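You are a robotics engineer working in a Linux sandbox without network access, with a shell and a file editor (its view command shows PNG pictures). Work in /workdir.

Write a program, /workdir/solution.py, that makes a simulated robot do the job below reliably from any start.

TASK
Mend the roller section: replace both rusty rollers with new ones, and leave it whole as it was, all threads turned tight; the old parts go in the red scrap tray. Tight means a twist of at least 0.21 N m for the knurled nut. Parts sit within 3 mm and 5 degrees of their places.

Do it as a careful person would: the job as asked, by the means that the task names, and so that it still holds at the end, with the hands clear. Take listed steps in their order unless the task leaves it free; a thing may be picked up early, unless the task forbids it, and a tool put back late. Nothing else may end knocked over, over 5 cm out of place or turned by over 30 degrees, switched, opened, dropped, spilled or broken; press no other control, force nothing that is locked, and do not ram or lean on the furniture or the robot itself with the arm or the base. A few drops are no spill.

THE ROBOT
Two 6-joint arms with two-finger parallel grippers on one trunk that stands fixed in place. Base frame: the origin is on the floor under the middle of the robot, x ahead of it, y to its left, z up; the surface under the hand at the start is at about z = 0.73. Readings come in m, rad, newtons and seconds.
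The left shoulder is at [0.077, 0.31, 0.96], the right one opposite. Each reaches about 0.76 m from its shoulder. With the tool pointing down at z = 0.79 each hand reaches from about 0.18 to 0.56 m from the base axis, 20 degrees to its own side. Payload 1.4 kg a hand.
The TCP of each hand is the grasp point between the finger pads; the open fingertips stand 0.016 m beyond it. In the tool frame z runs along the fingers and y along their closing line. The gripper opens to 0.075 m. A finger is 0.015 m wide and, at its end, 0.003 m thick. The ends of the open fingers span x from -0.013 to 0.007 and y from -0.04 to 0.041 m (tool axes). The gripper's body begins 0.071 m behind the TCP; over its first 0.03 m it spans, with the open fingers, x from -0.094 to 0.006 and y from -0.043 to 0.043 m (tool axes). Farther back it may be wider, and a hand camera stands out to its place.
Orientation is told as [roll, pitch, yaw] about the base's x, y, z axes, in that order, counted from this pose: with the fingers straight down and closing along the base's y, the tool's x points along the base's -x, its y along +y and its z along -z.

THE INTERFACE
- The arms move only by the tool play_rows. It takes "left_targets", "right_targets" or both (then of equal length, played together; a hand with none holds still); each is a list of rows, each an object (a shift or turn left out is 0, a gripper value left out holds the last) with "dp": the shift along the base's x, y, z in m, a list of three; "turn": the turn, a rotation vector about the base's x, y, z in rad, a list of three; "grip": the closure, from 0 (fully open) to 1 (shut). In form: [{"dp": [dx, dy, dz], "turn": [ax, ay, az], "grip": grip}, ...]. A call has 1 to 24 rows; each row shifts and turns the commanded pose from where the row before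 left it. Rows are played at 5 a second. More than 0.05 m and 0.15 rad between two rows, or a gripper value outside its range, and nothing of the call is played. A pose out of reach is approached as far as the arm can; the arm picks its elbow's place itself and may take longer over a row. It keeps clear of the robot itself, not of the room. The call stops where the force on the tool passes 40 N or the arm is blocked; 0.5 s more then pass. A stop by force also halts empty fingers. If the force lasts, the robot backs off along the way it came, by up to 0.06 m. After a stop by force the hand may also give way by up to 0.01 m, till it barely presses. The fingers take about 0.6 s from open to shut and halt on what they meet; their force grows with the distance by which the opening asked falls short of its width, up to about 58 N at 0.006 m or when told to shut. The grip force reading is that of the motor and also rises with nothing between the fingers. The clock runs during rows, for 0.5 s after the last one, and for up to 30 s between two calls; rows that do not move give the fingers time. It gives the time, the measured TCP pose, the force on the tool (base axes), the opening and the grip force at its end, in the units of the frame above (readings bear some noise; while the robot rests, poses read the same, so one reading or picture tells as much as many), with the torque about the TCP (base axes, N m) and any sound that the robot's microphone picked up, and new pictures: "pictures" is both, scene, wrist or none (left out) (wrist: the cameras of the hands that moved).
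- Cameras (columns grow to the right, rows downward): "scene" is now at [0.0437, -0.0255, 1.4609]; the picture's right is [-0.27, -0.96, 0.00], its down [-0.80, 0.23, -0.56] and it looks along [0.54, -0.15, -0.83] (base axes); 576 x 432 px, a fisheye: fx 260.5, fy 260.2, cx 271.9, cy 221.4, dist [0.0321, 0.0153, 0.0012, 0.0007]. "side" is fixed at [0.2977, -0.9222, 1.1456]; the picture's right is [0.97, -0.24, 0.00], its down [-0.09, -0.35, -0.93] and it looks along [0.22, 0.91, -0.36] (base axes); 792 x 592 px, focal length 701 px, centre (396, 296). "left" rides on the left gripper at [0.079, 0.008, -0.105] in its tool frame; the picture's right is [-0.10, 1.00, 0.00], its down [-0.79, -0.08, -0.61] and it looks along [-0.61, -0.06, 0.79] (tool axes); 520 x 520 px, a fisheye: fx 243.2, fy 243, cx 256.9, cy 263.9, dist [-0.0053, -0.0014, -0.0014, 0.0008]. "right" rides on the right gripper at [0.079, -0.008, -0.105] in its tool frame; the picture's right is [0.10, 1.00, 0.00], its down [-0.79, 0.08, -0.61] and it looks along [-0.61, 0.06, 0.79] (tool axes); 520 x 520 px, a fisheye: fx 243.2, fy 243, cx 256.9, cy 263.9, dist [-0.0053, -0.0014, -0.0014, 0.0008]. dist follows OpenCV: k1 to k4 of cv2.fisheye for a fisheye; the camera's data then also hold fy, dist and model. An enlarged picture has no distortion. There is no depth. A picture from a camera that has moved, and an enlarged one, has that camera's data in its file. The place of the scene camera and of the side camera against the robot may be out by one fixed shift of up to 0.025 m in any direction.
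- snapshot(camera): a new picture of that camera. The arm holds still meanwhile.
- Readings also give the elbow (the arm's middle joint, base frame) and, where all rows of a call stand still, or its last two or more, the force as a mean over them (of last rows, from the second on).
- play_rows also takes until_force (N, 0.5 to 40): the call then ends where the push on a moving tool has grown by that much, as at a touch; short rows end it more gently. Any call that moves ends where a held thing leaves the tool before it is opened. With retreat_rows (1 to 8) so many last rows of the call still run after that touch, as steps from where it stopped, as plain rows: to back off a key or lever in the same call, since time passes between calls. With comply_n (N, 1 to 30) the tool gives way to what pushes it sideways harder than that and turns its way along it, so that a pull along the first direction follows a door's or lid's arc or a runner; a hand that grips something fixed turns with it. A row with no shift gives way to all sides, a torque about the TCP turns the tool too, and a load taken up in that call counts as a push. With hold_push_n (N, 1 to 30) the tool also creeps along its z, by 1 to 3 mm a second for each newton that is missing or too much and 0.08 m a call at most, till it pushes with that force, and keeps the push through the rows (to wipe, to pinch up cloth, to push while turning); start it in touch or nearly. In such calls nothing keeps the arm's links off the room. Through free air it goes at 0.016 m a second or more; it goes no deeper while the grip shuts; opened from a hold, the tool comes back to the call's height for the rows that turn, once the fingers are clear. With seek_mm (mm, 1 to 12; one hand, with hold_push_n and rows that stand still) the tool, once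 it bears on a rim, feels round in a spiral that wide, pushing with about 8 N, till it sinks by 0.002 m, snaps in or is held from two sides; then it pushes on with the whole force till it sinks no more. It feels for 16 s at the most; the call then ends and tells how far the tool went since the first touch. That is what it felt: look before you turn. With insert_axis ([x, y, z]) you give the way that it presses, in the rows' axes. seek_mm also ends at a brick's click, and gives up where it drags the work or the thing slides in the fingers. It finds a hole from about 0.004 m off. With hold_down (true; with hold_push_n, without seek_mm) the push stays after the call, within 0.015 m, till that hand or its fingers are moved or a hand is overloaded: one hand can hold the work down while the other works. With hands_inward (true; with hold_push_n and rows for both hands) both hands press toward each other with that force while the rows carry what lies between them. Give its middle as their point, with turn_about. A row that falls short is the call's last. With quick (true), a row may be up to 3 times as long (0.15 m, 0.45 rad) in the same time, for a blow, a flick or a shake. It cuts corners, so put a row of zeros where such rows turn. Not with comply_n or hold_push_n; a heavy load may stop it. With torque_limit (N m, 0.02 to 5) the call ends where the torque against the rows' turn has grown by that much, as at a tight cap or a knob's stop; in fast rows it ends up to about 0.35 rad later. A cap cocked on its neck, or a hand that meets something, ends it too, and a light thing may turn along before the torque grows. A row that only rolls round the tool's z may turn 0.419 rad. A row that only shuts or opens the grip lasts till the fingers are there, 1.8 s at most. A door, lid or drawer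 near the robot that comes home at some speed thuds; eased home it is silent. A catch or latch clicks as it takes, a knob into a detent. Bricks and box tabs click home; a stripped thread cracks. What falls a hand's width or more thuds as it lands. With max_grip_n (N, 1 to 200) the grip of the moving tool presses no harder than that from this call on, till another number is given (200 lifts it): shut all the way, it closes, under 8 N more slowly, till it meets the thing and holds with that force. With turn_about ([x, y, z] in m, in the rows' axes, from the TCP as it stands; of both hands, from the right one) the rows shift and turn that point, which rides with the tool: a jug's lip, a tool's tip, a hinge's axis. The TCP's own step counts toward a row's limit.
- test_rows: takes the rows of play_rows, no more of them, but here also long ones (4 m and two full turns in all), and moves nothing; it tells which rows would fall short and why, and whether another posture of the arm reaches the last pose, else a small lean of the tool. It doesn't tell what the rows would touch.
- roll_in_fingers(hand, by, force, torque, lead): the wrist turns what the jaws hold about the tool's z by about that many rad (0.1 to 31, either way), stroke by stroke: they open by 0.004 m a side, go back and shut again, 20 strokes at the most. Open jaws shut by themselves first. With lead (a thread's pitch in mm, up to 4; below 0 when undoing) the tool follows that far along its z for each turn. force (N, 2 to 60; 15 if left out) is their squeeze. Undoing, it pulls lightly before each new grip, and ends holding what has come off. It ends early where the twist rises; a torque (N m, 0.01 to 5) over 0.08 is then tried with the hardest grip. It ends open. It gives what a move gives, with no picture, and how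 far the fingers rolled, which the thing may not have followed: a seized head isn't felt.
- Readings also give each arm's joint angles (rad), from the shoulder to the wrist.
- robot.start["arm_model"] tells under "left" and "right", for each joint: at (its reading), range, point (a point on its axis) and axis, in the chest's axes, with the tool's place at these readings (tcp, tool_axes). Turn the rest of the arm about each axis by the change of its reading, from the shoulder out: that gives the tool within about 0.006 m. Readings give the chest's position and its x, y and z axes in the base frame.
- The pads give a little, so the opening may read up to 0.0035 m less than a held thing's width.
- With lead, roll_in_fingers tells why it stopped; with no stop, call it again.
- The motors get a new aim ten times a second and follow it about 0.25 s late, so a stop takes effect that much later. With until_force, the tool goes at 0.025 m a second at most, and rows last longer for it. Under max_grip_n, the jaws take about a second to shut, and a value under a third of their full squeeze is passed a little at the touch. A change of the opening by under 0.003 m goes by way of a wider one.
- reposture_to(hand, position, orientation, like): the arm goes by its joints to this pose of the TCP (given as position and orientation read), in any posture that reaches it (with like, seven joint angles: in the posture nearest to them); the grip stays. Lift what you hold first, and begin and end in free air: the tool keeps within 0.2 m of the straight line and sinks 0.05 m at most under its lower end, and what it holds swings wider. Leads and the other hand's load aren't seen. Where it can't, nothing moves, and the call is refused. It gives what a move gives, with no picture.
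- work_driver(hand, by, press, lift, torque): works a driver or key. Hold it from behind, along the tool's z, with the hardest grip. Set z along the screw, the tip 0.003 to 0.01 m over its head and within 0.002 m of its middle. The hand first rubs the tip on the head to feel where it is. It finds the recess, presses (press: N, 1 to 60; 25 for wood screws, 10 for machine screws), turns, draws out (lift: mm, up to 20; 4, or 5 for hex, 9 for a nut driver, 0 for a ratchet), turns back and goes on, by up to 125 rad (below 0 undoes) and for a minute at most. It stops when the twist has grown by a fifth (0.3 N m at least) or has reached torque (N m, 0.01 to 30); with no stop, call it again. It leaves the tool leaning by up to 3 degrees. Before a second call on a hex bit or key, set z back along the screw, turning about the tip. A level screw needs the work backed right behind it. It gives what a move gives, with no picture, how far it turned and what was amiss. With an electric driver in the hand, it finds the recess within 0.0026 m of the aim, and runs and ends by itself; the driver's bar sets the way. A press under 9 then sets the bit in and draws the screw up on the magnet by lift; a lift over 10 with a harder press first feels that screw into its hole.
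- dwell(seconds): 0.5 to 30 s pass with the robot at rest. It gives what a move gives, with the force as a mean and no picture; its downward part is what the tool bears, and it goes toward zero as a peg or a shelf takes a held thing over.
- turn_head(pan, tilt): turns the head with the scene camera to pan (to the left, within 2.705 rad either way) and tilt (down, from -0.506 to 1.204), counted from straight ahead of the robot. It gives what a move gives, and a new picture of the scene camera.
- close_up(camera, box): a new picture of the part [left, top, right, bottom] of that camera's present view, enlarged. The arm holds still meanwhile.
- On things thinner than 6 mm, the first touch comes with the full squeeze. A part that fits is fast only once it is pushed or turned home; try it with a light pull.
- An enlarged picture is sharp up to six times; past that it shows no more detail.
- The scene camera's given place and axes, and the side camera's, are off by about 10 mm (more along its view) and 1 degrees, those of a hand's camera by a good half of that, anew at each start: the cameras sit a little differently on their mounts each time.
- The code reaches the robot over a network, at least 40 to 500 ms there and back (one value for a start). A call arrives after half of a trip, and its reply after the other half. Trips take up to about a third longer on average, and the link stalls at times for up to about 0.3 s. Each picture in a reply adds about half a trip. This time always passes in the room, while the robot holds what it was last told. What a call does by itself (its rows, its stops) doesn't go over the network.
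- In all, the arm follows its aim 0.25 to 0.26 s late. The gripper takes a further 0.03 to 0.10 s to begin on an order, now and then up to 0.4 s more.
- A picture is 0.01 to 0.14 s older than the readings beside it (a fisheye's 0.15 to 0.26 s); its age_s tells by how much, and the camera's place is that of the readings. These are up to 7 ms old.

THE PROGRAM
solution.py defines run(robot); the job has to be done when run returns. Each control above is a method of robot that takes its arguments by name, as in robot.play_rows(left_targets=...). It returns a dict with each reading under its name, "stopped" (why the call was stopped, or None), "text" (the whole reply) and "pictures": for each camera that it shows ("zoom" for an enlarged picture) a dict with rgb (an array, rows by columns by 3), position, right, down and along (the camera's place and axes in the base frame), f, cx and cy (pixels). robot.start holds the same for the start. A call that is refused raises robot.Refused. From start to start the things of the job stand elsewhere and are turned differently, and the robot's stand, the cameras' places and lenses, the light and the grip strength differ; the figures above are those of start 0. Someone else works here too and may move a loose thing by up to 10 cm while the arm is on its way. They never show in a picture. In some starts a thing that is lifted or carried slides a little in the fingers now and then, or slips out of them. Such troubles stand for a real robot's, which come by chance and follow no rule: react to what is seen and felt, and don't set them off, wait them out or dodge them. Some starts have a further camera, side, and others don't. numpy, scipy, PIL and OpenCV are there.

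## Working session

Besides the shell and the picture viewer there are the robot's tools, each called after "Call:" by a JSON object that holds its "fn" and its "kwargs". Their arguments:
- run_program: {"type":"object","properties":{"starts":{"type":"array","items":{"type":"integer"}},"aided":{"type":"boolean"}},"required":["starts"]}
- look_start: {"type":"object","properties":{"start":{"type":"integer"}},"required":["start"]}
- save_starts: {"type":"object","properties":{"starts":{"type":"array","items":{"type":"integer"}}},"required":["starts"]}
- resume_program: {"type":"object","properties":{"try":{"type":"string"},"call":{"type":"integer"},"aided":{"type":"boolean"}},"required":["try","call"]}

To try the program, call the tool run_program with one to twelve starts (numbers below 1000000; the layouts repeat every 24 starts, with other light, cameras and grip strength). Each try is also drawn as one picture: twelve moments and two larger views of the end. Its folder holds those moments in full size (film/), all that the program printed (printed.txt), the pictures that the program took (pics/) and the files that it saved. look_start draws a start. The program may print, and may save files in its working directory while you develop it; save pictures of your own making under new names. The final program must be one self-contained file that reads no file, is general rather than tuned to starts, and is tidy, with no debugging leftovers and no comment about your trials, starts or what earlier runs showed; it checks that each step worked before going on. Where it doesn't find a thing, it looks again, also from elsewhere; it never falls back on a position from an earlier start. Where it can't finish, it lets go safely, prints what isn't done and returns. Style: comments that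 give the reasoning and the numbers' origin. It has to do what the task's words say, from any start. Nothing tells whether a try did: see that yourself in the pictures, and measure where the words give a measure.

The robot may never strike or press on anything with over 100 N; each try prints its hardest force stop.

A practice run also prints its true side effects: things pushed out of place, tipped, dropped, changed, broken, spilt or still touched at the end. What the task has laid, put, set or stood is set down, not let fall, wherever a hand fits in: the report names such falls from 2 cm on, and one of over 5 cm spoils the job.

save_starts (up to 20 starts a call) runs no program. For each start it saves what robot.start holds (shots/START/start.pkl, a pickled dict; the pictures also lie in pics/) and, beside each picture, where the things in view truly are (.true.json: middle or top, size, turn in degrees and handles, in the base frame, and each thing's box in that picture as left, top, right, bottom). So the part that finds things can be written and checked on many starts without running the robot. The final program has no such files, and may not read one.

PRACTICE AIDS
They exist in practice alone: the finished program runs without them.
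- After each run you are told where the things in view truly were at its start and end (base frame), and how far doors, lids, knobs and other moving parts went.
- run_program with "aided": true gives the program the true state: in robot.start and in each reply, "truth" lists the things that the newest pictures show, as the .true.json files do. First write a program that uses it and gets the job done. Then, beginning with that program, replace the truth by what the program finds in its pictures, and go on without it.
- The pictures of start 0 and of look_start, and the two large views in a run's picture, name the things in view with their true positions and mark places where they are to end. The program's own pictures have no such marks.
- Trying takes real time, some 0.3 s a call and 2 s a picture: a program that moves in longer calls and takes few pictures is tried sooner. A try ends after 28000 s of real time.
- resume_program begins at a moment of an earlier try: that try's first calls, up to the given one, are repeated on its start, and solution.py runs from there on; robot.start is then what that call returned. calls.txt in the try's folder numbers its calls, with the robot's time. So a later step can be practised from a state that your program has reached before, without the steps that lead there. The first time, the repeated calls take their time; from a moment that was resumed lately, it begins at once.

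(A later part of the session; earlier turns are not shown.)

```bash
cd /workdir; sed -n 1,260p src/p60_job.py
```

```text
# ---- The repair ----

def feel_in(arm, goal):
    """Takes the held part past the ledges over its seat by touch, since the pictures may mislead by more than its
    play. It dabs where the seat most likely is; each dab that is stopped rules out the places around it. Returns
    where the seat then most likely is, and where to aim for it, given how the arm drifts."""
    thing, level = arm.held, rot(Z * heading(goal[:3, 0]))
    if thing.kind is BAR:
        # It is the lower end of the hole that has to meet the stud, also if the bar is rolled.
        goal = pose(BAR_HEIGHT / 2 * (goal[:3, 2] - Z)) @ goal
    # Where the seat may truly be: along the part, which is the way that the camera looks, across it, and turned.
    seats = np.random.default_rng(0).standard_t(5, (1500, 3)) * (0.002, 0.0009, 0.005)
    belief, drift, guided = np.ones(len(seats)), np.zeros(3), np.zeros(3, bool)

    def at(offset, height):
        return moved(goal, np.r_[level @ (*offset[:2], height), 0, 0, offset[2]])

    def landing(reach):
        arm.rest()
        off = between(goal, thing.T)
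        return np.r_[off[:3] @ level[:, :2], off[5]], off[2] + reach * abs(thing.T[2, 0])

    for ledge, reach, play, push in thing.kind.grip.ledges:
        nearness = np.exp(-0.5 * (((seats[:400, None] - seats) / np.minimum(play, (0.002, 0.002, 0.006))) ** 2).sum(2))
        top, margin = ledge, 0.005 if push else 0.003
        for count in range(10 if guided.any() else 24):
            aim = seats[(nearness @ belief).argmax()]
            over, under = (at(aim - drift, ledge + height) @ inv(arm.grasp) for height in (0.002, -0.007))
            arm.follow(arm.run_up(arm.cal.angles(over)) + arm.line(over, under, 0.015), 1, free=False)
            landed, height = landing(reach)
            if push and height > top - margin:
                # An outstretched arm is so soft that the dab itself presses with hardly a newton.
                arm.follow([arm.cal.angles(under)], 3, free=False, push=push)
                height = landing(reach)[1]
            fits = np.exp(-np.linalg.norm((seats - landed) / play, axis=1) ** 4)
            if height < top - margin:
                belief *= fits + 0.01
                break
            # A dab that is stopped also tells the ledge's height better than a picture, and where the arm drifts.
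            belief *= 1 - 0.9 * fits
            top = np.clip(height, top, ledge + 0.003)
            drift += ~guided * (landed - aim) / min(count + 1.4, 3)
        else:
            raise Setback(f"the {thing.kind.name} did not find its seat")
        # From here on this ledge guides the part, in the directions in which it leaves little play.
        guided = np.array(play) < 0.005
        seats[:, guided] = np.average(seats, 0, belief)[guided]
    seat = np.average(seats, 0, belief)
    return at(seat, 0), at(seat - drift, 0)


def centre_axle(arm, seat):
    """Draws a roller along its axle to the middle of its play, which is nearly as wide as the 3 mm allowed."""
    T, axis = arm.tool, seat[:3, 0]
    for _ in range(4):
        off = (arm.held.T[:3, 3] - seat[:3, 3]) @ axis
        if abs(off) < 0.001:
            break
        T = pose(-off * axis) @ T
        arm.glide(T, 0.01, free=False)


def binds(thing, T):
    """Whether the tool at T twists a bar against its stud and pins, which let it roll by 6 degrees at most."""
    return thing.kind is BAR and np.linalg.norm(thing.T[:2, 3] - thing.home[:2, 3]) < 0.008 and abs(T[2, 1]) > 0.11


def work_loose(arm):
    """Draws a bar off its stud although it binds. The pull (N) grows only while the bar stays, and the aim keeps
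    just ahead of it, since the soft arm leaps when it comes free."""
    start, risen, pull = arm.tool, 0.0, 0.0
    while risen < STUD_TOP - RAIL_TOP and pull < 13:
        arm.glide(raised(start, risen + 0.008), 0.03, free=False, push=-pull)
        before, risen = risen, max(risen, arm.tool[2, 3] - start[2, 3])
        pull += 2 * (risen < before + 0.003)


STAGES = FIND, UNSCREW, OPEN, SCRAP, FIT, CLOSE, TIGHTEN, CLEAR = (
    "finding the parts", "taking the nuts off", "taking the bars off", "putting the rusty rollers in the tray",
    "fitting the new rollers", "putting the bars back", "screwing the nuts tight", "clearing the hands")


class Job(Bench):
    """The moves of the repair. Each step starts from what is known, so that it can be begun again at any point."""

    def attempt(self, step, *args):
        """Does a step, with new tries after setbacks. A fit or a plan that has no solution counts as one."""
        for arm in self.arms:
            arm.aim, arm.shunned = None, []
        for self.setbacks in range(12):
            try:
                if self.setbacks:
                    self.recover()
                return step(*args)
            except (Setback, self.robot.Refused, ValueError) as setback:
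                reason = str(setback)
        raise GiveUp(reason)

    def recover(self):
        """Brings the working hand into free air, with its load if it still has it."""
        for arm in self.out:
            aim, arm.aim = arm.aim, None
            if aim is not None:
                arm.shunned.append(aim)
            arm.rest()
            start = arm.tool[:3, 3]
            at_work = aim is not None and np.linalg.norm(start - aim[:3, 3]) < 0.045
            if arm.held and arm.width < arm.held.kind.grip.size / 2:
                self.write_off(arm)
            if arm.held and at_work:
                above = raised(aim, arm.held.kind.grip.lift)
                with contextlib.suppress(Setback):
                    arm.glide(above, 0.03, free=False)
                arm.rest()
                if arm.tool[2, 3] < min(start[2] + 0.01, above[2, 3] - 0.025):
                    # What keeps the load from rising also bears it.
                    self.write_off(arm)
            arm.squeeze = FULL_SQUEEZE
            if arm.held:
                arm.set_width(0.0)
            elif arm.reply[arm.name + "_gripper_force"] > 5:
                arm.set_width(min(arm.width + 0.018, FULL_OPENING))
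            if at_work and not arm.held:
                arm.glide(aim @ BACK, 0.04, free=False)
            if arm.tool[2, 3] < TABLE_Z + 0.12:
                above = lifted(arm, arm.q, 0.05)
                arm.follow(route(arm, above, arm.width, []) + arm.run_up(above))

    def write_off(self, arm):
        """The hand no longer carries its load, which has to be looked for."""
        arm.held.lost = True
        arm.carry(None)

    def holder(self, thing):
        return next((arm for arm in self.arms if arm.held is thing), None)

    def reach(self, arm, thing, T):
        """Puts the open fingers around a thing at the tool pose T, which follows the thing if that is a little off.
        False if something has been moved by more, so that the way has to be planned anew."""
        grip, before, arm.aim = thing.kind.grip, thing.T, T
        self.go(arm, T @ BACK, grip.opening)
        view = self.look(arm)
        changed = self.changes(view, T[:3, 3], thing)
        if not thing.seated or thing.kind is NUT:
            self.locate(view, thing)
        if changed or miss(before, thing.T, grip.span) > 0.006:
            return False
        T = thing.T @ inv(before) @ T
        if binds(thing, T):
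            # The twist grows with the hold's depth, so the fingertips stop just above the bar's middle.
            lowest = apply(T, [(x, 0, FINGER[0, 0]) for x in FINGER[0, 1:3]])[:, 2].min()
            T = T @ pose(Z * (thing.T[2, 3] + 0.001 - lowest) / T[2, 2])
        arm.settle(T @ BACK, 0.004, 0.03)
        thing.handled = True
        arm.glide(T, 0.04)
        if miss(arm.tool, T, 0.03) < 0.013:
            arm.settle(T, 0.002, 0.03)
        if miss(arm.tool, T, 0.03) > 0.005:
            raise Setback(f"the fingers did not get around the {thing.kind.name}")
        return True

    def seize(self, arm, thing):
        """Grips a thing and lifts it clear; one that sticks is let be."""
        grip, start, was, binding = thing.kind.grip, arm.tool, (thing.T, thing.seated), binds(thing, arm.tool)
        # A hard squeeze would force the hand's lean on a bar that can't follow it, and a light one lets it slip.
        arm.press(36 if binding else FULL_SQUEEZE)
        if not grip.fits(arm.width - 0.003 * binding):
            raise Setback(f"the fingers did not close on the {thing.kind.name}")
        arm.carry(thing)
        thing.seated, above = False, raised(arm.tool, grip.lift)
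        if binding:
            work_loose(arm)
        arm.glide(above, 0.03, free=False)
        arm.rest()
        if thing.T[2, 3] - was[0][2, 3] < 0.35 * grip.lift:
            arm.glide(start, 0.03, free=False)
            self.let_go(arm)
            thing.T, thing.seated = was
            raise Setback(f"the {thing.kind.name} sticks")
        if binding:
            arm.press(FULL_SQUEEZE)
        shape = thing.solids
        if thing.kind is BAR:
            # A bar is 2 mm higher than wide, and the pads give by less than 1 mm on it.
            thing.solids = BAR_ON_SIDE if arm.width > grip.size + 0.0007 else BAR.solids
        self.check_grasp(arm)
        if thing.solids is BAR_ON_SIDE is not shape:
            raise Setback("the bar lies on its side")

    def in_section(self, thing, T):
        return clearance(T[None], thing.kind.grip.balls, [self.frame])[0] < 0.004

    def on_mat(self, thing):
        return thing.T[2, 3] < TABLE_Z + thing.kind.rest + 0.008

    def lower(self, arm, goals, costs):
        """Sets the held thing down at the best of some poses. False if none is in reach, and None if something
        there has been moved. A place where it doesn't go down is kept free from then on."""
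        thing, grip = arm.held, arm.held.kind.grip
        # Fingertips that only just touch the table do no harm, so the poses are tried 3 mm higher.
        cost = strain(arm, raised(goals, 0.003) @ inv(arm.grasp), grip, self.bodies(thing), costs)
        if not np.isfinite(cost.min()):
            return False
        goal = goals[cost.argmin()]
        above, arm.aim = raised(goal, grip.lift), goal @ inv(arm.grasp)
        self.go(arm, above @ inv(arm.grasp))
        if self.changes(self.check_grasp(arm), goal[:3, 3], thing):
            return None
        seat = None
        if self.in_section(thing, goal):
            seat, goal = feel_in(arm, goal)
        else:
            arm.settle(above @ inv(arm.grasp), 0.003, grip.span)
        arm.glide(raised(goal, -0.002) @ inv(arm.grasp), 0.025, free=False, rest=1)
        arm.glide(raised(goal, -0.002) @ inv(arm.grasp), 0.025, free=False, push=3.0)
        arm.rest()
        off = thing.T[:3, 3] - goal[:3, 3]
        if seat is not None and grip is BAR_GRIP and off[2] > 0.004 and np.hypot(*off[:2]) < 0.006:
            self.jiggle(arm, raised(goal, 0.007) @ inv(arm.grasp))
        elif off[2] > 0.005:
            self.reserved[object()] = thing.at(goal)
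            raise Setback(f"the {thing.kind.name} did not go down into its place")
        elif seat is not None and grip is ROLLER_GRIP:
            centre_axle(arm, seat)
        return True

    def jiggle(self, arm, T):
        """Loosens the fingers from a bar that is on its stud but has caught on the pins, and nudges it to and fro
        around the tool pose T. So it stands upright and slides over them by its own weight."""
        bar, middle = arm.held, arm.cal.angles(T)
        arm.cal.load = 0.0
        arm.set_width(BAR_GRIP.size + 0.006)
        # A nudge is 8 mm, or less where that would take a big swing of an outstretched arm.
        nudge = arm.cal.angles(T @ pose(0.001 * Y)) - middle
        nudge *= min(8, 0.1 / np.abs(nudge).max())
        for side in (0, 1, -1, 1, -1, 0):
            arm.follow(list(np.linspace(arm.posture, middle + side * nudge, 4)[1:]), 1, free=False)
        bar.T = bar.home
        arm.carry(bar)

    def let_go(self, arm):
        """Opens the fingers from a thing that has been set down, and draws them back."""
        thing, arm.squeeze = arm.held, FULL_SQUEEZE
        arm.carry(None)
        thing.T = squared(thing.T, unit(np.cross(Z, thing.T[:3, 0])))
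        arm.set_width(thing.kind.grip.opening)
        arm.glide(arm.tool @ BACK, 0.06)

    def places(self, thing, step=0.015, turn=15):
        """Free places on the mat for a thing; near ones are the cheaper."""
        kept_free = [body for owner, body in self.reserved.items() if owner is not thing]
        poses, costs = spots(thing, self.mat, self.bodies(thing) + kept_free, step, turn)
        if not len(poses):
            raise Setback(f"there is no room on the mat for the {thing.kind.name}")
        costs += 5 * np.linalg.norm(poses[:, :3, 3] - thing.T[:3, 3], axis=1)
        costs += 20 * np.maximum(0, np.min([np.linalg.norm(poses[:, :2, 3] - arm.chain.base[:2], axis=1)
                                            for arm in self.arms], 0) - 0.45)
        costs += 0.5 * (1 - poses[:, :3, 0] @ thing.T[:3, 0])
```

```bash
cd /workdir; sed -n 261,520p src/p60_job.py; cat src/p17_grip.py
```

```text
        kept = np.argsort(costs)[:300]
        return poses[kept], costs[kept]

    def rake(self, thing, touches, push):
        """Draws a thing sideways over the mat with shut fingertips, which press on it with this push (N)."""
        cost, arm, start, end = raking(self.arms, thing, thing.T, self.mat, self.bodies(thing), touches)
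        if np.isfinite(cost):
            self.go(arm, start @ BACK, 0.0)
            self.look(arm)
            arm.settle(start @ BACK, 0.003, 0.03)
            arm.glide(start, 0.04)
            thing.lost = True
            for T in (start, end):
                arm.glide(T, 0.025, free=False, push=push)
            arm.glide(raised(arm.tool, 0.05), 0.05, free=False)

    def plan(self, thing, goals, costs):
        """The arm and the tool pose to take a thing with, and where that arm is to put it: at the goals if one arm
        can do it all, else at a stop from which either can take it on."""
        grip, obstacles = thing.kind.grip, self.bodies(thing)
        thing.T = raised(thing.T, max(0, rest_height(thing.kind, thing.T, self.beneath(thing)) - thing.T[2, 3]))
        options = []
        for arm in self.arms:
            cost, tools = best_holds(arm, grip, thing.T[None], [0], goals, obstacles)
            cost += costs + (arm not in self.out)
            options.append((cost.min(), arm, tools[cost.argmin()], goals, costs))
        # A way that strains the arm badly is worse than a second pick, which counts as 6.
        if min(option[0] for option in options) > 12:
            stops, onward = self.places(thing, 0.04, 30)
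            empty = self.empty_seats(thing) if grip is ROLLER_GRIP else []
            stops, onward = np.array([*stops, *empty]), np.r_[onward, np.zeros(len(empty))]
            onward += 6 + np.min([best_holds(arm, grip, goals, costs, stops, obstacles)[0] for arm in self.arms], 0)
            for arm in self.arms:
                cost, tools = best_holds(arm, grip, thing.T[None], [0], stops, obstacles)
                options.append(((cost + onward).min(), arm, tools[(cost + onward).argmin()], stops, onward))
        best = min(options, key=lambda option: option[0])
        if not np.isfinite(best[0]):
            if self.on_mat(thing) and clearance(thing.T[None], grip.balls, self.bodies(thing, ROOM))[0] < 0.03:
                # It lies too close to something. The farther behind it the fingertips get, the better they hook it.
                self.rake(thing, [(share * grip.size, lean, lean / 30 - 4 * share)
                                  for share in (0, 0.25, 0.5, 0.75) for lean in (0, 15, 30)], 8.0)
            raise Setback(f"no way was found to move the {thing.kind.name}")
        return best[1:]

    def move(self, thing, choose_goals, done):
        """Takes a thing toward the poses that `choose_goals` gives with their costs, until it is seen to be `done`."""
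        grip, stuck = thing.kind.grip, self.setbacks % 3 == 0 < self.setbacks and self.holder(thing)
        for _ in range(10):
            self.search(thing)
            arm = self.holder(thing)
            if arm is None and done(thing):
                return
            stops, costs = goals, _ = choose_goals(thing)
            if arm is None:
                arm, T, stops, costs = self.plan(thing, goals, costs)
                if not self.reach(arm, thing, T):
                    continue
                self.seize(arm, thing)
            # After three setbacks, a thing still in the hand is put on the mat, to be taken with another hold.
            down = (arm is not stuck) and self.lower(arm, *variants(grip, stops, costs))
            stuck = None
            if down is False:
                down = self.lower(arm, *variants(grip, *self.places(thing, 0.03, 30)))
            if down is False:
                raise Setback(f"the {thing.kind.name} can't be set down as it is held")
            if down:
                self.let_go(arm)
                self.locate(self.look(arm), thing)
        raise Setback(f"the {thing.kind.name} did not get to its place")

    def reserve(self, bars):
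        """Keeps places free for both bars, lest the first one or a nut is parked where it leaves no room."""
        options = []
        for bar in bars:
            poses, costs = self.places(bar)
            others = self.bodies(bar, *self.all_of(NUT))
            costs += np.min([best_holds(arm, BAR_GRIP, bar.T[None], [0], poses, others)[0] for arm in self.arms], 0)
            options.append((poses, np.minimum(costs, 99)))
        (firsts, first_costs), (seconds, second_costs) = options
        gaps = np.array([clearance(seconds, BAR_GRIP.balls, [bars[0].at(T)], 0.06) for T in firsts])
        total = first_costs[:, None] + second_costs + np.where(gaps > 0.02, (0.025 / gaps.clip(0.02)) ** 2, 99)
        i, j = np.unravel_index(total.argmin(), total.shape)
        self.reserved = {bars[0]: bars[0].at(firsts[i]), bars[1]: bars[1].at(seconds[j])}

    def park(self, thing):
        """Lays a part on the mat, clear of the section."""
        self.move(thing, self.places, lambda thing: self.on_mat(thing) and not self.in_section(thing, thing.T))
        self.reserved.pop(thing, None)

    def scrap(self, roller):
        """Lays an old roller in the tray, after a close look at where that is."""
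        tray, olds = self.all_of(TRAY)[0], self.all_of(OLD_ROLLER)

        def inside(thing):
            """Both ends of the axle are within the walls and under their rim."""
            return np.all(np.abs(apply(inv(tray.T) @ thing.T, (-0.1 * X, 0.1 * X))) < (0.121, 0.076, 0.04))

        def goals(thing):
            poses, costs = tray_places(self.arms, tray, self.bodies(thing), not any(map(inside, olds)))
            if not len(poses):
                raise Setback("there is no room in the tray")
            return poses, costs

        if self.holder(roller) is None:
            self.search(tray)
            self.locate(self.look_at(tray.T[:3, 3], self.varied((0.0, 0.6, -0.6))[0]), tray)
        self.move(roller, goals, inside)

    def stand_up(self, bar):
        """Lays a bar that is on its side where there is room, and tips it over. Fingertips that draw it by the middle
        of its top only make it slide, so they try places near the front edge until it has moved on by about its
        width. The next grip tells whether it really went over."""
        touches = [(-ahead, 15, 0) for ahead in (0.0055, 0.004, 0.007, 0.005)]

        def goals(thing):
            poses, costs = (each[:80] for each in self.places(thing, 0.03, 30))
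            sweeps = [raking(self.arms, thing, T, self.mat, self.bodies(thing), touches[:1])[0] for T in poses]
            return poses, costs + np.minimum(sweeps, 30)

        self.move(bar, goals, self.on_mat)
        bar.solids, before = BAR.solids, bar.T
        for touch in touches:
            self.rake(bar, [touch], 11.0)
            self.search(bar)
            if abs(apply(inv(before), bar.T[:3, 3])[1]) > 0.012:
                break

    def seat(self, part):
        """Puts a part in its place in the section and makes sure that it sits there."""
        if part.solids is BAR_ON_SIDE:
            self.stand_up(part)
        self.move(part, lambda thing: (thing.home[None], np.zeros(1)), lambda thing: misfit(thing) < 1)
        part.seated = True
        if part.kind is BAR:
            part.T = part.home

    def wrench(self, nut):
        """The arm, hold and headings that suit a nut's stud best."""
        options = [(*turning(arm, nut.home[:3, 3], self.bodies(nut)), arm) for arm in self.arms]
        _, grasp, window, arm = max(options, key=lambda option: option[0] + (option[3] in self.out))
        if grasp is None:
            raise GiveUp("a nut is out of reach")
        return Wrench(arm, nut, grasp, window)

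    def wrench_on(self, nut):
        """A hand around a nut that is on its stud."""
        wrench = self.wrench(nut)
        if not self.reach(wrench.arm, nut, wrench.nut_at(wrench.middle, wrench.turns) @ wrench.grasp):
            raise Setback("the nut is not as it was")
        wrench.gauge()
        return wrench

    def take_off(self, nut):
        """Unscrews a nut and lays it on the mat."""
        self.search(nut)
        if nut.seated:
            wrench = self.wrench_on(nut)
            wrench.undo()
            self.check_grasp(wrench.arm)
        self.park(nut)

    def put_on(self, nut):
        """Brings a nut to its stud and starts it on the thread."""
        wrench = self.wrench(nut)
        arm = wrench.arm
        if self.holder(nut) is None:
            cost = strain(arm, nut.T @ NUT_GRIP.alike @ wrench.grasp, NUT_GRIP, self.bodies(nut))
            nut.T = nut.T @ NUT_GRIP.alike[cost.argmin()]
            if not self.reach(arm, nut, nut.T @ wrench.grasp):
                raise Setback("the nut has been moved")
            self.seize(arm, nut)
        starts = np.array([wrench.nut_at(a, THREAD_TURNS) for a in np.linspace(wrench.middle, wrench.last, 4)])
        if not self.lower(arm, starts, 0.1 * np.arange(4)):
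            raise Setback("the nut can't be brought over its stud")
        self.check_grasp(arm)
        off = nut.T[:3, 3] - starts[0, :3, 3]
        if off[2] > 0.003 or abs(off @ arm.tool[:3, 1]) > 0.003:
            raise Setback("the nut did not slip over its stud")
        arm.carry(None)
        # The stud now holds the nut, so where that is felt to be is surer than any picture.
        nut.seated, wrench.turns, wrench.centre[:2] = True, THREAD_TURNS, nut.T[:2, 3]
        return wrench

    def screw_on(self, nut):
        """Screws a nut tight, and looks whether it is down on its bar, since a crossed thread also feels tight."""
        self.search(nut)
        wrench = self.wrench_on(nut) if nut.seated else self.put_on(nut)
        wrench.do_up()
        wrench.swing(wrench.middle)
        wrench.arm.glide(wrench.arm.tool @ BACK, 0.06)
        self.locate(self.look(wrench.arm), nut)
        if misfit(nut) > 0.8:
            self.wrench_on(nut).undo()
            raise Setback("the nut jammed above its seat")

    def put_down(self, arm):
        """Lowers the hand until its load stands on something, and lets go."""
        while arm.held:
            before = arm.tool
            with contextlib.suppress(Setback):
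                arm.glide(raised(before, -0.012), 0.025, free=False)
            if before[2, 3] - arm.tool[2, 3] < 0.004:
                self.let_go(arm)

    def abandon(self):
        """Sets down what a hand still holds, on the mat or else right under it, and takes the hands away."""
        steps = [step for arm in self.arms if arm.held for step in ((self.park, arm.held), (self.put_down, arm))]
        for step in steps + [(self.stow, arm) for arm in self.arms]:
            with contextlib.suppress(GiveUp):
                self.attempt(*step)

    def steps(self):
        """The repair as (stage, step, arguments); the parts are known after the first step."""
        yield FIND, self.survey
        for arm in sorted(self.arms, key=lambda arm: -np.linalg.norm(self.frame.T[:3, 3] - arm.chain.base)):
            yield FIND, self.calibrate, arm
        for thing in self.spares + self.all_of(TRAY):
            yield FIND, self.search, thing
        nuts, bars, olds = (self.all_of(kind) for kind in (NUT, BAR, OLD_ROLLER))
        yield FIND, self.reserve, bars
        for nut in nuts:
            yield UNSCREW, self.take_off, nut
        for bar in bars:
            yield OPEN, self.park, bar
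        for old in olds:
            yield SCRAP, self.scrap, old
        if self.spares[0].home is None:
            # The seats are in the order of v, so the spares' ways don't cross.
            self.spares.sort(key=lambda spare: apply(inv(self.frame.T), spare.T[:3, 3])[1])
        for spare, old in zip(self.spares, olds):
            spare.home = old.home
            yield FIT, self.seat, spare
        for bar in bars[::-1]:
            yield CLOSE, self.seat, bar
        for nut in nuts[::-1]:
            yield TIGHTEN, self.screw_on, nut
        for arm in self.arms:
            yield CLEAR, self.stow, arm


def run(robot):
    """Does the steps in turn; if one can't be done, sets down what is held and tells what is left."""
    job = Job(robot)
    for stage, *step in job.steps():
        try:
            job.attempt(*step)
        except GiveUp as reason:
            job.abandon()
            print(f"Stopped: {reason}. Not done: {', '.join(STAGES[STAGES.index(stage):])}.")
            return
    print("Both rusty rollers are replaced and in the scrap tray, and both nuts are tight.")


def hold(pitch, reach, offset=0.0, yaw=0.0):
    """The tool in a thing's axes. The fingertips pass the thing's x axis by `reach` at `offset` from its middle,
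    and the tool leans along that axis by `pitch` (degrees)."""
    # The pad's middle lies 3 mm beside the tool's axis.
    return pose(offset * X, tool_axes(*np.radians([yaw, pitch]))) @ pose((0.003, 0, reach - FINGER[0, 0]))


class Grip:
    """How a sort of thing is held: its `holds` and the turns that leave it `alike`, each with a cost, its `size`
    between the fingers and their `opening` around it, its weight (N), the `lift` that takes it clear of its
    seat, how far it may `slide` in the hand (m, degrees; tool axes), and balls that fill it. On the way into its
    seat it has to pass `ledges`: each has a height over the seat, meets the thing at some distance from its
    middle, leaves it some play (m along, m across, rad about the vertical), and may have a taper that centres it
    under some push (N)."""

    def __init__(self, solids, holds, alike, size, opening, weight, lift, slide, balls, ledges):
        poses, costs = (np.array(column) for column in zip(*holds))
        clear = clearance(poses, hand_balls(opening), [Body(solids, np.eye(4))]) > 0.004
        self.holds, self.costs = poses[clear], costs[clear]
        self.alike, self.alike_costs = (np.array(column) for column in zip(*alike))
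        self.size, self.opening, self.weight, self.lift, self.slide = size, opening, weight, lift, slide
        self.widths, self.balls, self.ledges = (size + 0.007, opening), np.array(balls), ledges
        self.span = np.max(self.balls[:, 0] + self.balls[:, 3])

    def fits(self, width):
        """Whether shut fingers at this width hold such a thing; the pads give, so it reads up to 3.5 mm too thin."""
        return -0.0045 < width - self.size < 0.004


# An upright hold in the middle is the surest; a leaning one, or one off the middle, only adds reach. The ledges'
# heights and plays follow from the sizes above: the stud's tip in a nut's or a bar's hole, a roller's caps between
# the rails, and its axle in the slots.
NUT_GRIP = Grip(nut_solids(),
                holds=[(hold(lean, 0.007), (lean / 30) ** 2) for lean in (0, 10, 20, 28, 35, 42, 47)],
                alike=[(turned(Z * a), 0) for a in np.radians(np.arange(0, 360, 15))],
                size=0.03, opening=0.052, weight=0.4, lift=0.016, slide=((0.003, 0, 0.002), (0, 3, 0)),
                balls=[(0, 0, 0, 0.016)],
                ledges=[(0.0045, 0, (0.0011, 0.0011, 1), 0)])
# A bar lies flat between the pads, so a hand that leans across it rolls it, and then it binds on its stud and pins.
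BAR_GRIP = Grip(bar_solids(),
                holds=[(hold(pitch, reach - abs(pitch) / 8000, offset, yaw),
                        (pitch / 30) ** 2 + (offset / 0.028) ** 2 + (0.005 - reach) / 0.004)
                       for pitch in (-28, -20, -12, 0, 12, 24, 32, 38, 44, 50) for reach in (0.002, 0.005)
                       for offset in (-0.07, 0, 0.07) for yaw in (0, 180)],
                alike=[(turned(X * np.radians(roll)), 1.2 * abs(roll)) for roll in np.r_[-3.75:4:2.5, -25:26:2.5]],
                size=0.016, opening=0.036, weight=2.5, lift=0.042, slide=((0.006, 0, 0.003), (1, 4, 0)),
                balls=[(x, 0, 0, 0.01) for x in np.linspace(-0.15, 0.15, 21)],
                ledges=[(STUD_TOP - RAIL_TOP, 0, (0.0014, 0.0014, 1), 5)])
# The gaps between the rollers are 30 mm wide, so the fingers open by only 6 mm a side.
ROLLER_GRIP = Grip(roller_solids(False),
                   holds=[(hold(pitch, reach, offset),
                           (pitch / 35) ** 2 + (offset / 0.04) ** 2 + (0.011 - reach) / 0.008)
                          for pitch in (-25, -12, 0, 15, 30, 40, 48) for reach in (0.0065, 0.011)
                          for offset in np.linspace(-0.066, 0.066, 7)],
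                   alike=[(turned(X * a) @ turned(Z * b), 0)
                          for a in np.radians(np.arange(-36, 37, 12)) for b in (0, np.pi)],
                   size=0.04, opening=0.052, weight=3.6, lift=0.045, slide=((0.008, 0, 0.004), (0, 5, 0)),
                   balls=[(x, 0, 0, 0.02) for x in np.linspace(-0.066, 0.066, 9)]
                   + [(x, 0, 0, 0.006) for x in (-0.094, 0.094)],
                   ledges=[(0.025, 0.084, (0.0023, 0.01, 1), 0), (0.011, RAIL_U, (1, 0.003, 0.03), 0)])
```

```bash
cd /workdir; cat src/p15_parts.py; cat dev/e11.py; cat dev/x_tail.py
```

```text
# ---- The things of the job ----

# Sizes in m, measured in enlarged pictures of the hand cameras. The section's own axes are u along the rollers
# and away from the robot, v along the bars and z up from the table. A bar or roller lies along its own x.
TABLE_Z = 0.73
RAIL_U = 0.093
RAIL_TOP = 0.05
SLOT_V = (-0.105, -0.035, 0.035, 0.105)
AXLE_Z = 0.044
PIN_V = 0.145
PIN_TOP = 0.06
STUD_TOP = 0.08
BAR_HEIGHT = 0.018
KNOB_Z = 0.014
ROLLER_SEATS = [pose((0, v, AXLE_Z)) for v in SLOT_V]
BAR_SEATS = [pose((u, 0, RAIL_TOP + BAR_HEIGHT / 2), rot(Z * np.pi / 2)) for u in (-RAIL_U, RAIL_U)]
NUT_SEATS = [pose((u, 0, RAIL_TOP + BAR_HEIGHT + KNOB_Z)) for u in (-RAIL_U, RAIL_U)]


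def frame_solids():
    """The rails' tops shine, while their upright faces mirror the table and show no edge against it."""
    solids = [box((-0.085, 0.085), (side * 0.1215, side * 0.16), (0, 0.004), STEEL) for side in (-1, 1)]
    cuts = [-0.16] + [v + side * 0.007 for v in SLOT_V for side in (-1, 1)] + [0.16]
    for u in (-RAIL_U, RAIL_U):
        us = u - 0.008, u + 0.008
        solids.append(box(us, (-0.16, 0.16), (0, RAIL_TOP - 0.0003), MIRROR, False))
        solids += [box(us, vs, (RAIL_TOP - 0.0003, RAIL_TOP), STEEL) for vs in zip(cuts[::2], cuts[1::2])]
        solids.append(Drum((u, 0, RAIL_TOP), (u, 0, STUD_TOP), 0.004, MIRROR, False))
        solids += [Drum((u, v, RAIL_TOP), (u, v, PIN_TOP), 0.003, MIRROR, False) for v in (-PIN_V, PIN_V)]
    return solids


def bar_solids():
    """A bar has a hole for the stud in its middle and one for a pin near each end."""
    top = BAR_HEIGHT / 2
    return [box((-0.16, 0.16), (-0.008, 0.008), (-top, top), YELLOW)] + [
        Drum((x, 0, top - 0.001), (x, 0, top + 0.0001), radius, HOLE)
        for x, radius in ((-PIN_V, 0.0033), (0, 0.005), (PIN_V, 0.0033))]


BAR_ON_SIDE = [box((-0.16, 0.16), (-BAR_HEIGHT / 2, BAR_HEIGHT / 2), (-0.008, 0.008), YELLOW)]


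def nut_solids():
    """The nut's origin is the middle of its knob; a brass collar lies under that."""
    return [Drum(-0.007 * Z, 0.007 * Z, 0.015, DARK), Drum(0.007 * Z, 0.0071 * Z, 0.015, SHEEN, False),
            Drum(-KNOB_Z * Z, -0.007 * Z, 0.0075, MIRROR, False)]


def roller_solids(rusty):
    """A tube, its end caps and the axle."""
    return [Drum(-0.078 * X, 0.078 * X, 0.02, RUST if rusty else STEEL),
            Drum(-0.0825 * X, 0.0825 * X, 0.0195, DARK if rusty else BLUE), Drum(-0.1 * X, 0.1 * X, 0.005, STEEL)]


def tray_solids():
    walls = [box((side * 0.119, side * 0.123), (-0.078, 0.078), (0, 0.045), RED) for side in (-1, 1)]
    walls += [box((-0.123, 0.123), (side * 0.074, side * 0.078), (0, 0.045), RED) for side in (-1, 1)]
    return walls + [box((-0.123, 0.123), (-0.078, 0.078), (0, 0.003), RED, False)]


def cradle_solids():
    return [box((-0.07, 0.07), (-0.075, 0.075), (0, 0.018), DARK)]


def leaflet_solids():
    """An A3 sheet on a stand that leans back by 27 degrees; its origin is the middle of its front edge."""
    return [Block([(x, y, z) for x, z in ((0, 0), (0.135, 0.265), (0.19, 0)) for y in (-0.21, 0.21)], MIRROR, False)]


# ---- The hand and its holds ----

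# A finger is a wedge with these cross sections in the tool frame, as its own camera shows them: z, its two bounds
# in x, and its thickness.
FINGER = np.array([(0.016, -0.008, 0.0047, 0.0031), (-0.0135, -0.0293, 0.0063, 0.0071),
                   (-0.05, -0.0525, 0.0073, 0.0211)])
FULL_OPENING = 0.075
FULL_SQUEEZE = 200
# The table, and the robot's own trunk below its shoulders.
ROOM = Body([box((-1, 2), (-2, 2), (TABLE_Z - 0.1, TABLE_Z), TABLE, False),
             box((-0.1, 0.17), (-0.45, 0.45), (0.8, 0.91), DARK, False)], np.eye(4))


def hand_solids(width):
    """The hand at some opening as its camera sees it: the body, the carriages and the fingers."""
    solids = [box((-0.096, 0.008), (-0.045 - width / 4, 0.045 + width / 4), (-0.2, -0.064), HAND, False)]
    for side in (-1, 1):
        ys = side * width / 2, side * (width / 2 + 0.025)
        solids.append(box((-0.06, 0.008), ys, (-0.064, -0.0502), HAND, False))
        for pair in zip(FINGER, FINGER[1:]):
            solids.append(Block([(x, side * (width / 2 + y), z) for z, x0, x1, thick in pair
                                 for x in (x0, x1) for y in (0.0004, thick)], HAND))
    return solids


def hand_balls(width):
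    """Balls that fill the fingers, the gripper's body, the wrist and the camera on its stalk. A finger counts as
    the whole wedge from its tip to its carriage, whose far corner is at x = -0.092, z = -0.068."""
    balls = []
    for z in (0.0145, 0.009, 0.002, -0.006, -0.015, -0.026, -0.038, -0.05, -0.062):
        x0, x1, r = -0.0085 + 0.99 * (z - 0.016), 0.005 - 0.03 * (z - 0.016), 0.00155 - 0.135 * (z - 0.016)
        balls += [(x, side * (width / 2 + r), z, r) for side in (-1, 1) for x in np.linspace(x0 + r, x1 - r, 4)]
    balls += [(x, y, -0.086, 0.017) for x in np.linspace(-0.079, -0.009, 3) for y in np.linspace(-0.036, 0.036, 3)]
    balls += [(-0.044, 0, z, 0.045) for z in (-0.12, -0.17, -0.23)]
    balls += [(0.083, 0, -0.111, 0.021), (0.055, 0, -0.118, 0.012), (0.025, 0, -0.122, 0.012)]
    return np.array(balls)


# fault injector: lets go of what is carried at random moments
class I: rng=None; step=None; count=0; on=True
@hook(Arm,'play')
def _(f,s,aims,width,quick):
    job=S.job
    if job is None or not s.held or width is not None or not I.on: return f(s,aims,width,quick)
    if I.rng is None: I.rng=np.random.default_rng(int(abs(job.frame.T[0,3])*1e7)); I.nuts=I.rng.random()<CFG.get('nuts',0.25)
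    p=CFG.get('rate',200); p=(2.5/p if I.nuts else 0) if s.held.kind is NUT else (0 if I.nuts else 1/p)
    hit=np.flatnonzero(I.rng.random(len(aims))<p)
    if not len(hit) or I.step is s.held: return f(s,aims,width,quick)
    k=hit[0]; t=s.held; I.step=t
    f(s,aims[:k+1],None,quick); P('INJECT',t.kind.name,inF(t.T),'row',k,'of',len(aims))
    f(s,[aims[k]]*2,min(0.075,t.kind.grip.size+0.02),quick); job.write_off(s); s.sent=None
    raise Setback('injected slip')
CFG=json.load(open('/workdir/dev/cfg.json'))
_steps=Job.steps
def steps(s):
    for i,x in enumerate(_steps(s)):
        if i==7 and s.frame.T[0,3]>0.52 and abs(s.frame.T[1,3])<0.25 and CFG.get('far'): I.on=False; far_trials(s); return
        if i==17 and I.rng is not None and not I.nuts: return
        yield x
Job.steps=steps
def far_trials(job):
    nut=job.all_of(NUT)[1]; bar=job.all_of(BAR)[1]; P('STEP 7 x')
    job.attempt(job.take_off, nut)
    arm=job.arms[0]; n='right'; bar.seated=False
    def tool(pitch,roll,up):
        best=None
        for yaw in (0,180):
            for s in (-1,1):
                T=raised(bar.home,up)@turned(X*np.radians(roll*s))@hold(pitch,0.003-pitch/8000,0,yaw); q=arm.cal.postures(T[None])[0]
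                if best is None or arm.chain.room(q).min()>best[0]: best=arm.chain.room(q).min(),T,s
        return best
    def show(tag,T0):
        r=arm.reply; d=between(T0,arm.tool); return '%s x%.0f z%.1f w%.1f F%.0f,%.0f'%(tag,d[0]*1e3,d[2]*1e3,arm.width*1e3,r[n+'_contact_force'][0],r[n+'_contact_force'][2])
    trials=[(15,4,0),(15,0,5),(15,4,5),(25,4,5),(9,3,4),(25,8,0),(200,4,6),(40,6,6),(12,6,3)]
    trials=[trials[i] for i in np.random.default_rng(int(job.frame.T[0,3]*1e7)).permutation(len(trials))]
    for sq,bias,amp in trials:
        o=[]
        try:
            P('STEP 8 trial'); room,T,s=tool(44,18,0.001); arm.aim=T; out=job.frame.T[:3,0]
            job.go(arm,T@BACK,0.036); arm.carry(None); v=job.look(arm); bar.T=bar.home; job.locate(v,bar)
            arm.settle(T@BACK,0.004,0.03); arm.glide(T,0.04); arm.settle(T,0.0015,0.03)
            o=[show('at',T)]; arm.press(sq); o.append(show('shut',T)); A=arm.tool; arm.carry(bar)
            h=0
            for stage in range(4):
                ps=[]
                for k in range(16):
                    h=min(h+0.001,0.05); ps.append(arm.cal.angles(pose(h*Z+out*1e-3*(bias+amp*(1,1,-1,-1)[k%4]))@A))
                arm.follow(ps,1,free=False); o.append(show('up',T))
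                if arm.tool[2,3]-A[2,3]>0.034: break
            arm.rest(); arm.carry(bar); job.look(arm); tr=[t for t in S.truth if t['name']=='guide bar' and t['centre'][0]>0.6]
            P('TRIAL',sq,bias,amp,'room %.2f'%room,' | '.join(o),[(t['centre'][2],t['yaw'],t.get('tilt')) for t in tr])
            if arm.tool[2,3]-A[2,3]>0.03:
                bar.T=arm.tool@inv(A)@bar.home; arm.carry(bar); arm.glide(raised(A,0.045),0.03,free=False); arm.press(200); job.check_grasp(arm)
                P('STEP 9 seat'); job.attempt(job.seat,bar); bar.seated=False
            else:
                arm.carry(None); arm.glide(A,0.02,free=False,rest=2); arm.squeeze=200; arm.set_width(0.036); arm.glide(T@BACK,0.05)
        except Setback as e:
            P('TRIAL',sq,bias,amp,'FAIL',' | '.join(o)); arm.carry(None); bar.lost=False; job.recover()


OUT=open('out.txt','w'); CALLS=open('calls.pkl','wb'); STATES=open('states.pkl','wb')
class S: shares=[]; n=0; t=0; job=None; truth=[]; F=None; tag=''; cpu=time.process_time(); last={}
def P(*a): print('[%d %.0f]'%(S.n,S.t),*a,file=OUT); OUT.flush()
class Spy:
    def __init__(s,r): s._r=r; s.start=r.start; s.Refused=r.Refused
    def __getattr__(s,name):
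        def f(**k):
            r=getattr(s._r,name)(**k); S.n+=1; S.t=r.get('time',S.t)
            if r.get('truth'): S.truth=r['truth']
            if 'left_position' in r: S.last=r
            pickle.dump(dict(n=S.n,name=name,tag=S.tag,args=k,r={a:b for a,b in r.items() if a!='pictures'},pics={c:{a:(b if a!='rgb' else cv2.imencode('.png',b)[1]) for a,b in p.items()} for c,p in r.get('pictures',{}).items()}),CALLS); CALLS.flush()
            odd=[a for a in r if a not in s.start and 'allow a turn' not in a and 'of its own' not in a and a not in ('taken','stops so far') and a not in('stopped','truth','pictures','text') and 'mean' not in a]
            if r.get('stopped') or odd: P('   !',(r.get('stopped') or '')[:130],[(a,r[a]) for a in odd])
            return r
        return f
def state(what,**k): pickle.dump(dict(n=S.n,what=what,job=dumps(S.job),**k),STATES); STATES.flush()
TN={'nut':'knurled nut','bar':'guide bar','rusty roller':'rusty roller','new roller':'steel roller','scrap tray':'red scrap tray','cradle':'roller cradle'}
def inF(T):
    A=inv(S.job.frame.T)@T; return np.r_[A[:3,3]*1e3,np.degrees(wrap(heading(A[:3,0]),np.pi)),np.degrees(np.arcsin(A[2,0]))].round(1)
def terr(thing):
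    if S.F is None:
        b=[t for t in S.truth if t['name']=='guide bar']
        if len(b)==2 and all(t.seated for t in S.job.all_of(BAR)):
            c=np.mean([t['centre'] for t in b],0); F=pose((c[0],c[1],0.73),rot(Z*np.radians(b[0]['yaw']+90)))
            S.F=F if F[:3,0]@S.job.frame.T[:3,0]>0 else F@turned(Z*np.pi)
        if S.F is None: return ''
    T=S.F@inv(S.job.frame.T)@thing.T
    c=[t for t in S.truth if t['name']==TN[thing.kind.name] and 'centre' in t]
    if not c: return ''
    t=min(c,key=lambda t:np.linalg.norm(T[:3,3]-t['centre']))
    return 'err %s yaw %.1f tilt(true) %.1f'%(((T[:3,3]-t['centre'])@S.F[:3,:3]*1e3).round(1),np.degrees(wrap(heading(T[:3,0])-np.radians(t['yaw']+90),np.pi)) if thing.kind is not NUT else 0,t.get('tilt',0))
def hook(cls,name):
    def deco(g):
        f=getattr(cls,name); h=lambda *a,**k:g(f,*a,**k); h.__name__=name; setattr(cls,name,h)
    return deco
_fit=fit
def fit(*a,**k):
    r=_fit(*a,**k); S.share=r[1]; S.shares.append(r[1]); return r
@hook(Bench,'look')
def _(f,s,arm,*a,**k):
    state('look',arm=arm.name); T=arm.tool; v=f(s,arm,*a,**k)
    P('  look',arm.name[0],'placed %.2f'%S.share if v.placed else 'unplaced %.2f'%S.share,mm(between(T,arm.tool)).round(1)); return v
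@hook(Bench,'locate')
def _(f,s,view,t):
    T=t.T; S.shares=[]; r=f(s,view,t); P('  locate',t.kind.name,'/'.join('%.0f'%(100*x) for x in S.shares),inF(t.T),'moved',mm(between(T,t.T)).round(1),terr(t)); state('located',arm=s.out[0].name); return r
@hook(Bench,'changes')
def _(f,s,*a):
    b=[t.T for t in s.things]; r=f(s,*a)
    for T,t in zip(b,s.things):
        if T is not t.T: P('  CHANGE',t.kind.name,inF(T),'->',inF(t.T),terr(t))
    return r
@hook(Bench,'check_grasp')
def _(f,s,arm,*a,**k):
    g=arm.grasp; S.shares=[]; r=f(s,arm,*a,**k); P('  grasp',arm.held.kind.name,'/'.join('%.0f'%(100*x) for x in S.shares[2:]),'w %.1f'%(arm.width*1e3),inF(arm.held.T),'slid',mm(between(g,arm.grasp)).round(1),terr(arm.held)); state('grasp',arm=arm.name); return r
@hook(Bench,'survey')
def _(f,s):
    f(s); P(' frame',s.frame.T[:3,3]*1e3,np.degrees(heading(s.frame.T[:3,0])).round(1),'leaflet',[inF(b.T) for b in s.fixtures[2:]])
    for t in s.things:
        if not t.seated: P('  ',t.kind.name,'LOST' if t.lost else inF(t.T),terr(t))
@hook(Bench,'search')
def _(f,s,t):
    if t.lost: P(' SEARCH',t.kind.name); f(s,t); P(' found',inF(t.T),terr(t))
@hook(Job,'plan')
def _(f,s,thing,goals,costs):
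    r=f(s,thing,goals,costs); H=inv(thing.T)@r[1]
    P(' plan %s[%s off%.0f p%.0f t%.0f%s]'%(thing.kind.name,r[0].name[0],H[0,3]*1e3,np.degrees(np.arcsin(r[1][:3,2]@thing.T[:3,0])),np.degrees(np.arcsin(r[1][2,1])),'' if r[2] is goals else ' VIA')); return r
@hook(Job,'reach')
def _(f,s,arm,thing,T):
    b=thing.T; r=f(s,arm,thing,T)
    P(' reach',r,mm(between(thing.T@inv(b)@T,arm.tool)).round(1) if r else ''); return r
@hook(Job,'lower')
def _(f,s,arm,*a,**k):
    t=arm.held; r='failed'
    try: r=f(s,arm,*a,**k); return r
    finally: P(' lower',r,inF(t.T),'F',arm.reply[arm.name+'_contact_force'])
@hook(Job,'wrench')
def _(f,s,*a):
    w=f(s,*a); P(' turn[%s lean%.0f win%.0f]'%(w.arm.name[0],np.degrees(np.arccos(-w.grasp[2,2])),np.degrees(w.last-w.first))); return w
@hook(Wrench,'stroke')
def _(f,s,*a,**k):
    r=f(s,*a,**k); n=s.arm.name; rp=s.arm.reply
    P('  stroke','%.2f'%s.turns,'w %.1f'%(s.arm.width*1e3),'G',rp[n+'_gripper_force'],'Tz',rp[n+'_torque'][2],'F',rp[n+'_contact_force'],'at',(((s.arm.tool@inv(s.grasp))[:3,3]-s.nut.home[:3,3])*1e3).round(1)); return r
@hook(Setback,'__init__')
def _(f,s,*a):
    if 'torque' not in a[0]: P('SETBACK',a[0][:90])
    return f(s,*a)
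@hook(Wrench,'comes_off')
def _(f,s):
    z=s.arm.tool[2,3]; g=s.arm.glide; zs=[]
    def spy(*a,**k): g(*a,**k); zs.append((round((s.arm.tool[2,3]-z)*1e3,1),s.arm.reply[s.arm.name+'_contact_force'][2]))
    s.arm.glide=spy
    try: r=f(s)
    finally: del s.arm.glide
    P('  pull',r,*['%.1f mm %.0f N;'%q for q in zs]); return r
def run(robot):
    r=Spy(robot); first=0; S.truth=robot.start.get('truth',[])
    cfg=json.load(open('/workdir/dev/cfg.json'))
    if robot.start.get('time',1)==0 and 'arm_model' in robot.start and not cfg.get('resume') and not cfg.get('state'): job=Job(r)
    elif cfg.get('state'):
        run_,n,what=cfg['state']; job=loads([s for s in stream(f'/workdir/runs/{run_}/states.pkl') if s['n']==n and s['what']==what][-1]['job'],r); S.n=n; first=99
        S.F=[c for c in stream(f'/workdir/runs/{run_}/check.pkl')][-1]['F']; job.mat=loads(open(f'/workdir/runs/{run_}/mat.pkl','rb').read())
        for a in job.arms:
            if not hasattr(a,'sent'):
                a.sent=a.chain.forward(a.chain.at)[0]; a.lead=np.array([-1,1])[:,None]*np.array([0.0055,0.022,0.013,0.014,0.014,0.01])
                for c in stream(f'/workdir/runs/{run_}/calls.pkl'):
                    if c['n']<=n and c['name']=='play_rows':
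                        for x in c['args'].get(a.name+'_targets',[]): a.sent=moved(a.sent,np.r_[x['dp'],x['turn']].round(4))
    else:
        run_,first=cfg['resume']; c=[c for c in stream(f'/workdir/runs/{run_}/check.pkl') if c['step']==first][0]
        job=loads(c['job'],r); S.n,S.t,S.F=c['n'],c['t'],c['F']
        if job.mat is None and first>0: job.mat=loads(open(f'/workdir/runs/{run_}/mat.pkl','rb').read())
    S.job=job; CK=open('check.pkl','wb')
    try:
        for i,(task,*step) in enumerate(job.steps()):
            if i<first: continue
            if i>=cfg.get('until',99): break
            if job.mat and not os.path.exists('mat.pkl'):
                v,job.mat.views=job.mat.views,None; open('mat.pkl','wb').write(dumps(job.mat,False)); job.mat.views=v
            pickle.dump(dict(step=i,n=S.n,t=S.t,F=S.F,job=dumps(job)),CK); CK.flush()
            S.tag=task; P('STEP',i,step[0].__name__,*[a.kind.name for a in step[1:] if isinstance(a,Thing)],'cpu %.0f'%(time.process_time()-S.cpu))
            job.attempt(*step)
        if 'extra' in _G: extra(job)
        P('DONE')
    except GiveUp as e: P('GIVEUP',task,e); print('GIVEUP',task,e); job.abandon()
    except Exception: P(traceback.format_exc()); print('EXC')
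def DAB(arm,thing,aim,drift,landed,height,ledge):
    k=(1e3,1e3,57.3); P('   dab %.0f'%(ledge*1e3),'aim',(aim*k).round(1),'drift',(drift*k).round(1),'at',(landed*k).round(1),'h %.1f'%(height*1e3),'tilt %.1f'%np.degrees(thing.T[2,0]),'F',arm.reply[arm.name+'_contact_force'])
@hook(Job,'jiggle')
def _(f,s,arm,T):
    P(' JIGGLE from',inF(arm.held.T)); g=arm.glide; ys=[]
    def spy(*a,**k): g(*a,**k); ys.append(mm(between(T,arm.tool))[[0,2]].round(0).tolist())
    arm.glide=spy
    try: f(s,arm,T)
    finally: del arm.glide
    P('  ',*ys)
@hook(Job,'rake')
def _(f,s,t,touches,push):
    c,a,A,B=raking(s.arms,t,t.T,s.mat,s.bodies(t),touches)
    P(' RAKE',t.kind.name,inF(t.T),'cost %.1f'%c,'pitch %.0f'%np.degrees(np.arcsin(A[:3,2]@t.T[:3,0])),terr(t))
    g=Arm.glide; zs=[]; W=inv(pose(t.T[:3,3],rot(Z*heading((B-A)[:3,3]))))
    def spy(a,*x,**k): g(a,*x,**k); zs.append('%s F%s'%((apply(W@a.tool,(-0.003,0,0.016))*1e3).round(1)[::2],np.round(a.reply[a.name+'_contact_force'])))
    Arm.glide=spy
    try: f(s,t,touches,push)
    finally: Arm.glide=g; P('   ',*zs)
_wl=work_loose
def work_loose(arm):
    g=Arm.glide; o=[]; A=arm.tool; low=apply(A,[(x,0,0.016) for x in FINGER[0,1:3]])[:,2].min()-arm.held.T[2,3]
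    def spy(a,*x,**k): g(a,*x,**k); d=mm(between(A,a.tool)); o.append('%.0f:%.0f'%(-k['push'],d[2]))
    Arm.glide=spy
    try: _wl(arm)
    finally: Arm.glide=g; P(' LOOSE sq',arm.squeeze,'low %.1f'%(low*1e3),'w %.1f'%(arm.width*1e3),*o)
_ca=centre_axle
def centre_axle(arm,seat):
    g=Arm.glide; o=['%.1f'%(1e3*(arm.held.T[:3,3]-seat[:3,3])@S.job.frame.T[:3,0])]
    def spy(a,*x,**k): g(a,*x,**k); o.append('%.1f'%(1e3*(arm.held.T[:3,3]-seat[:3,3])@S.job.frame.T[:3,0]))
    Arm.glide=spy
    try: _ca(arm,seat)
    finally: Arm.glide=g; P(' CENTRE seat',inF(seat)[:2],*o)
```

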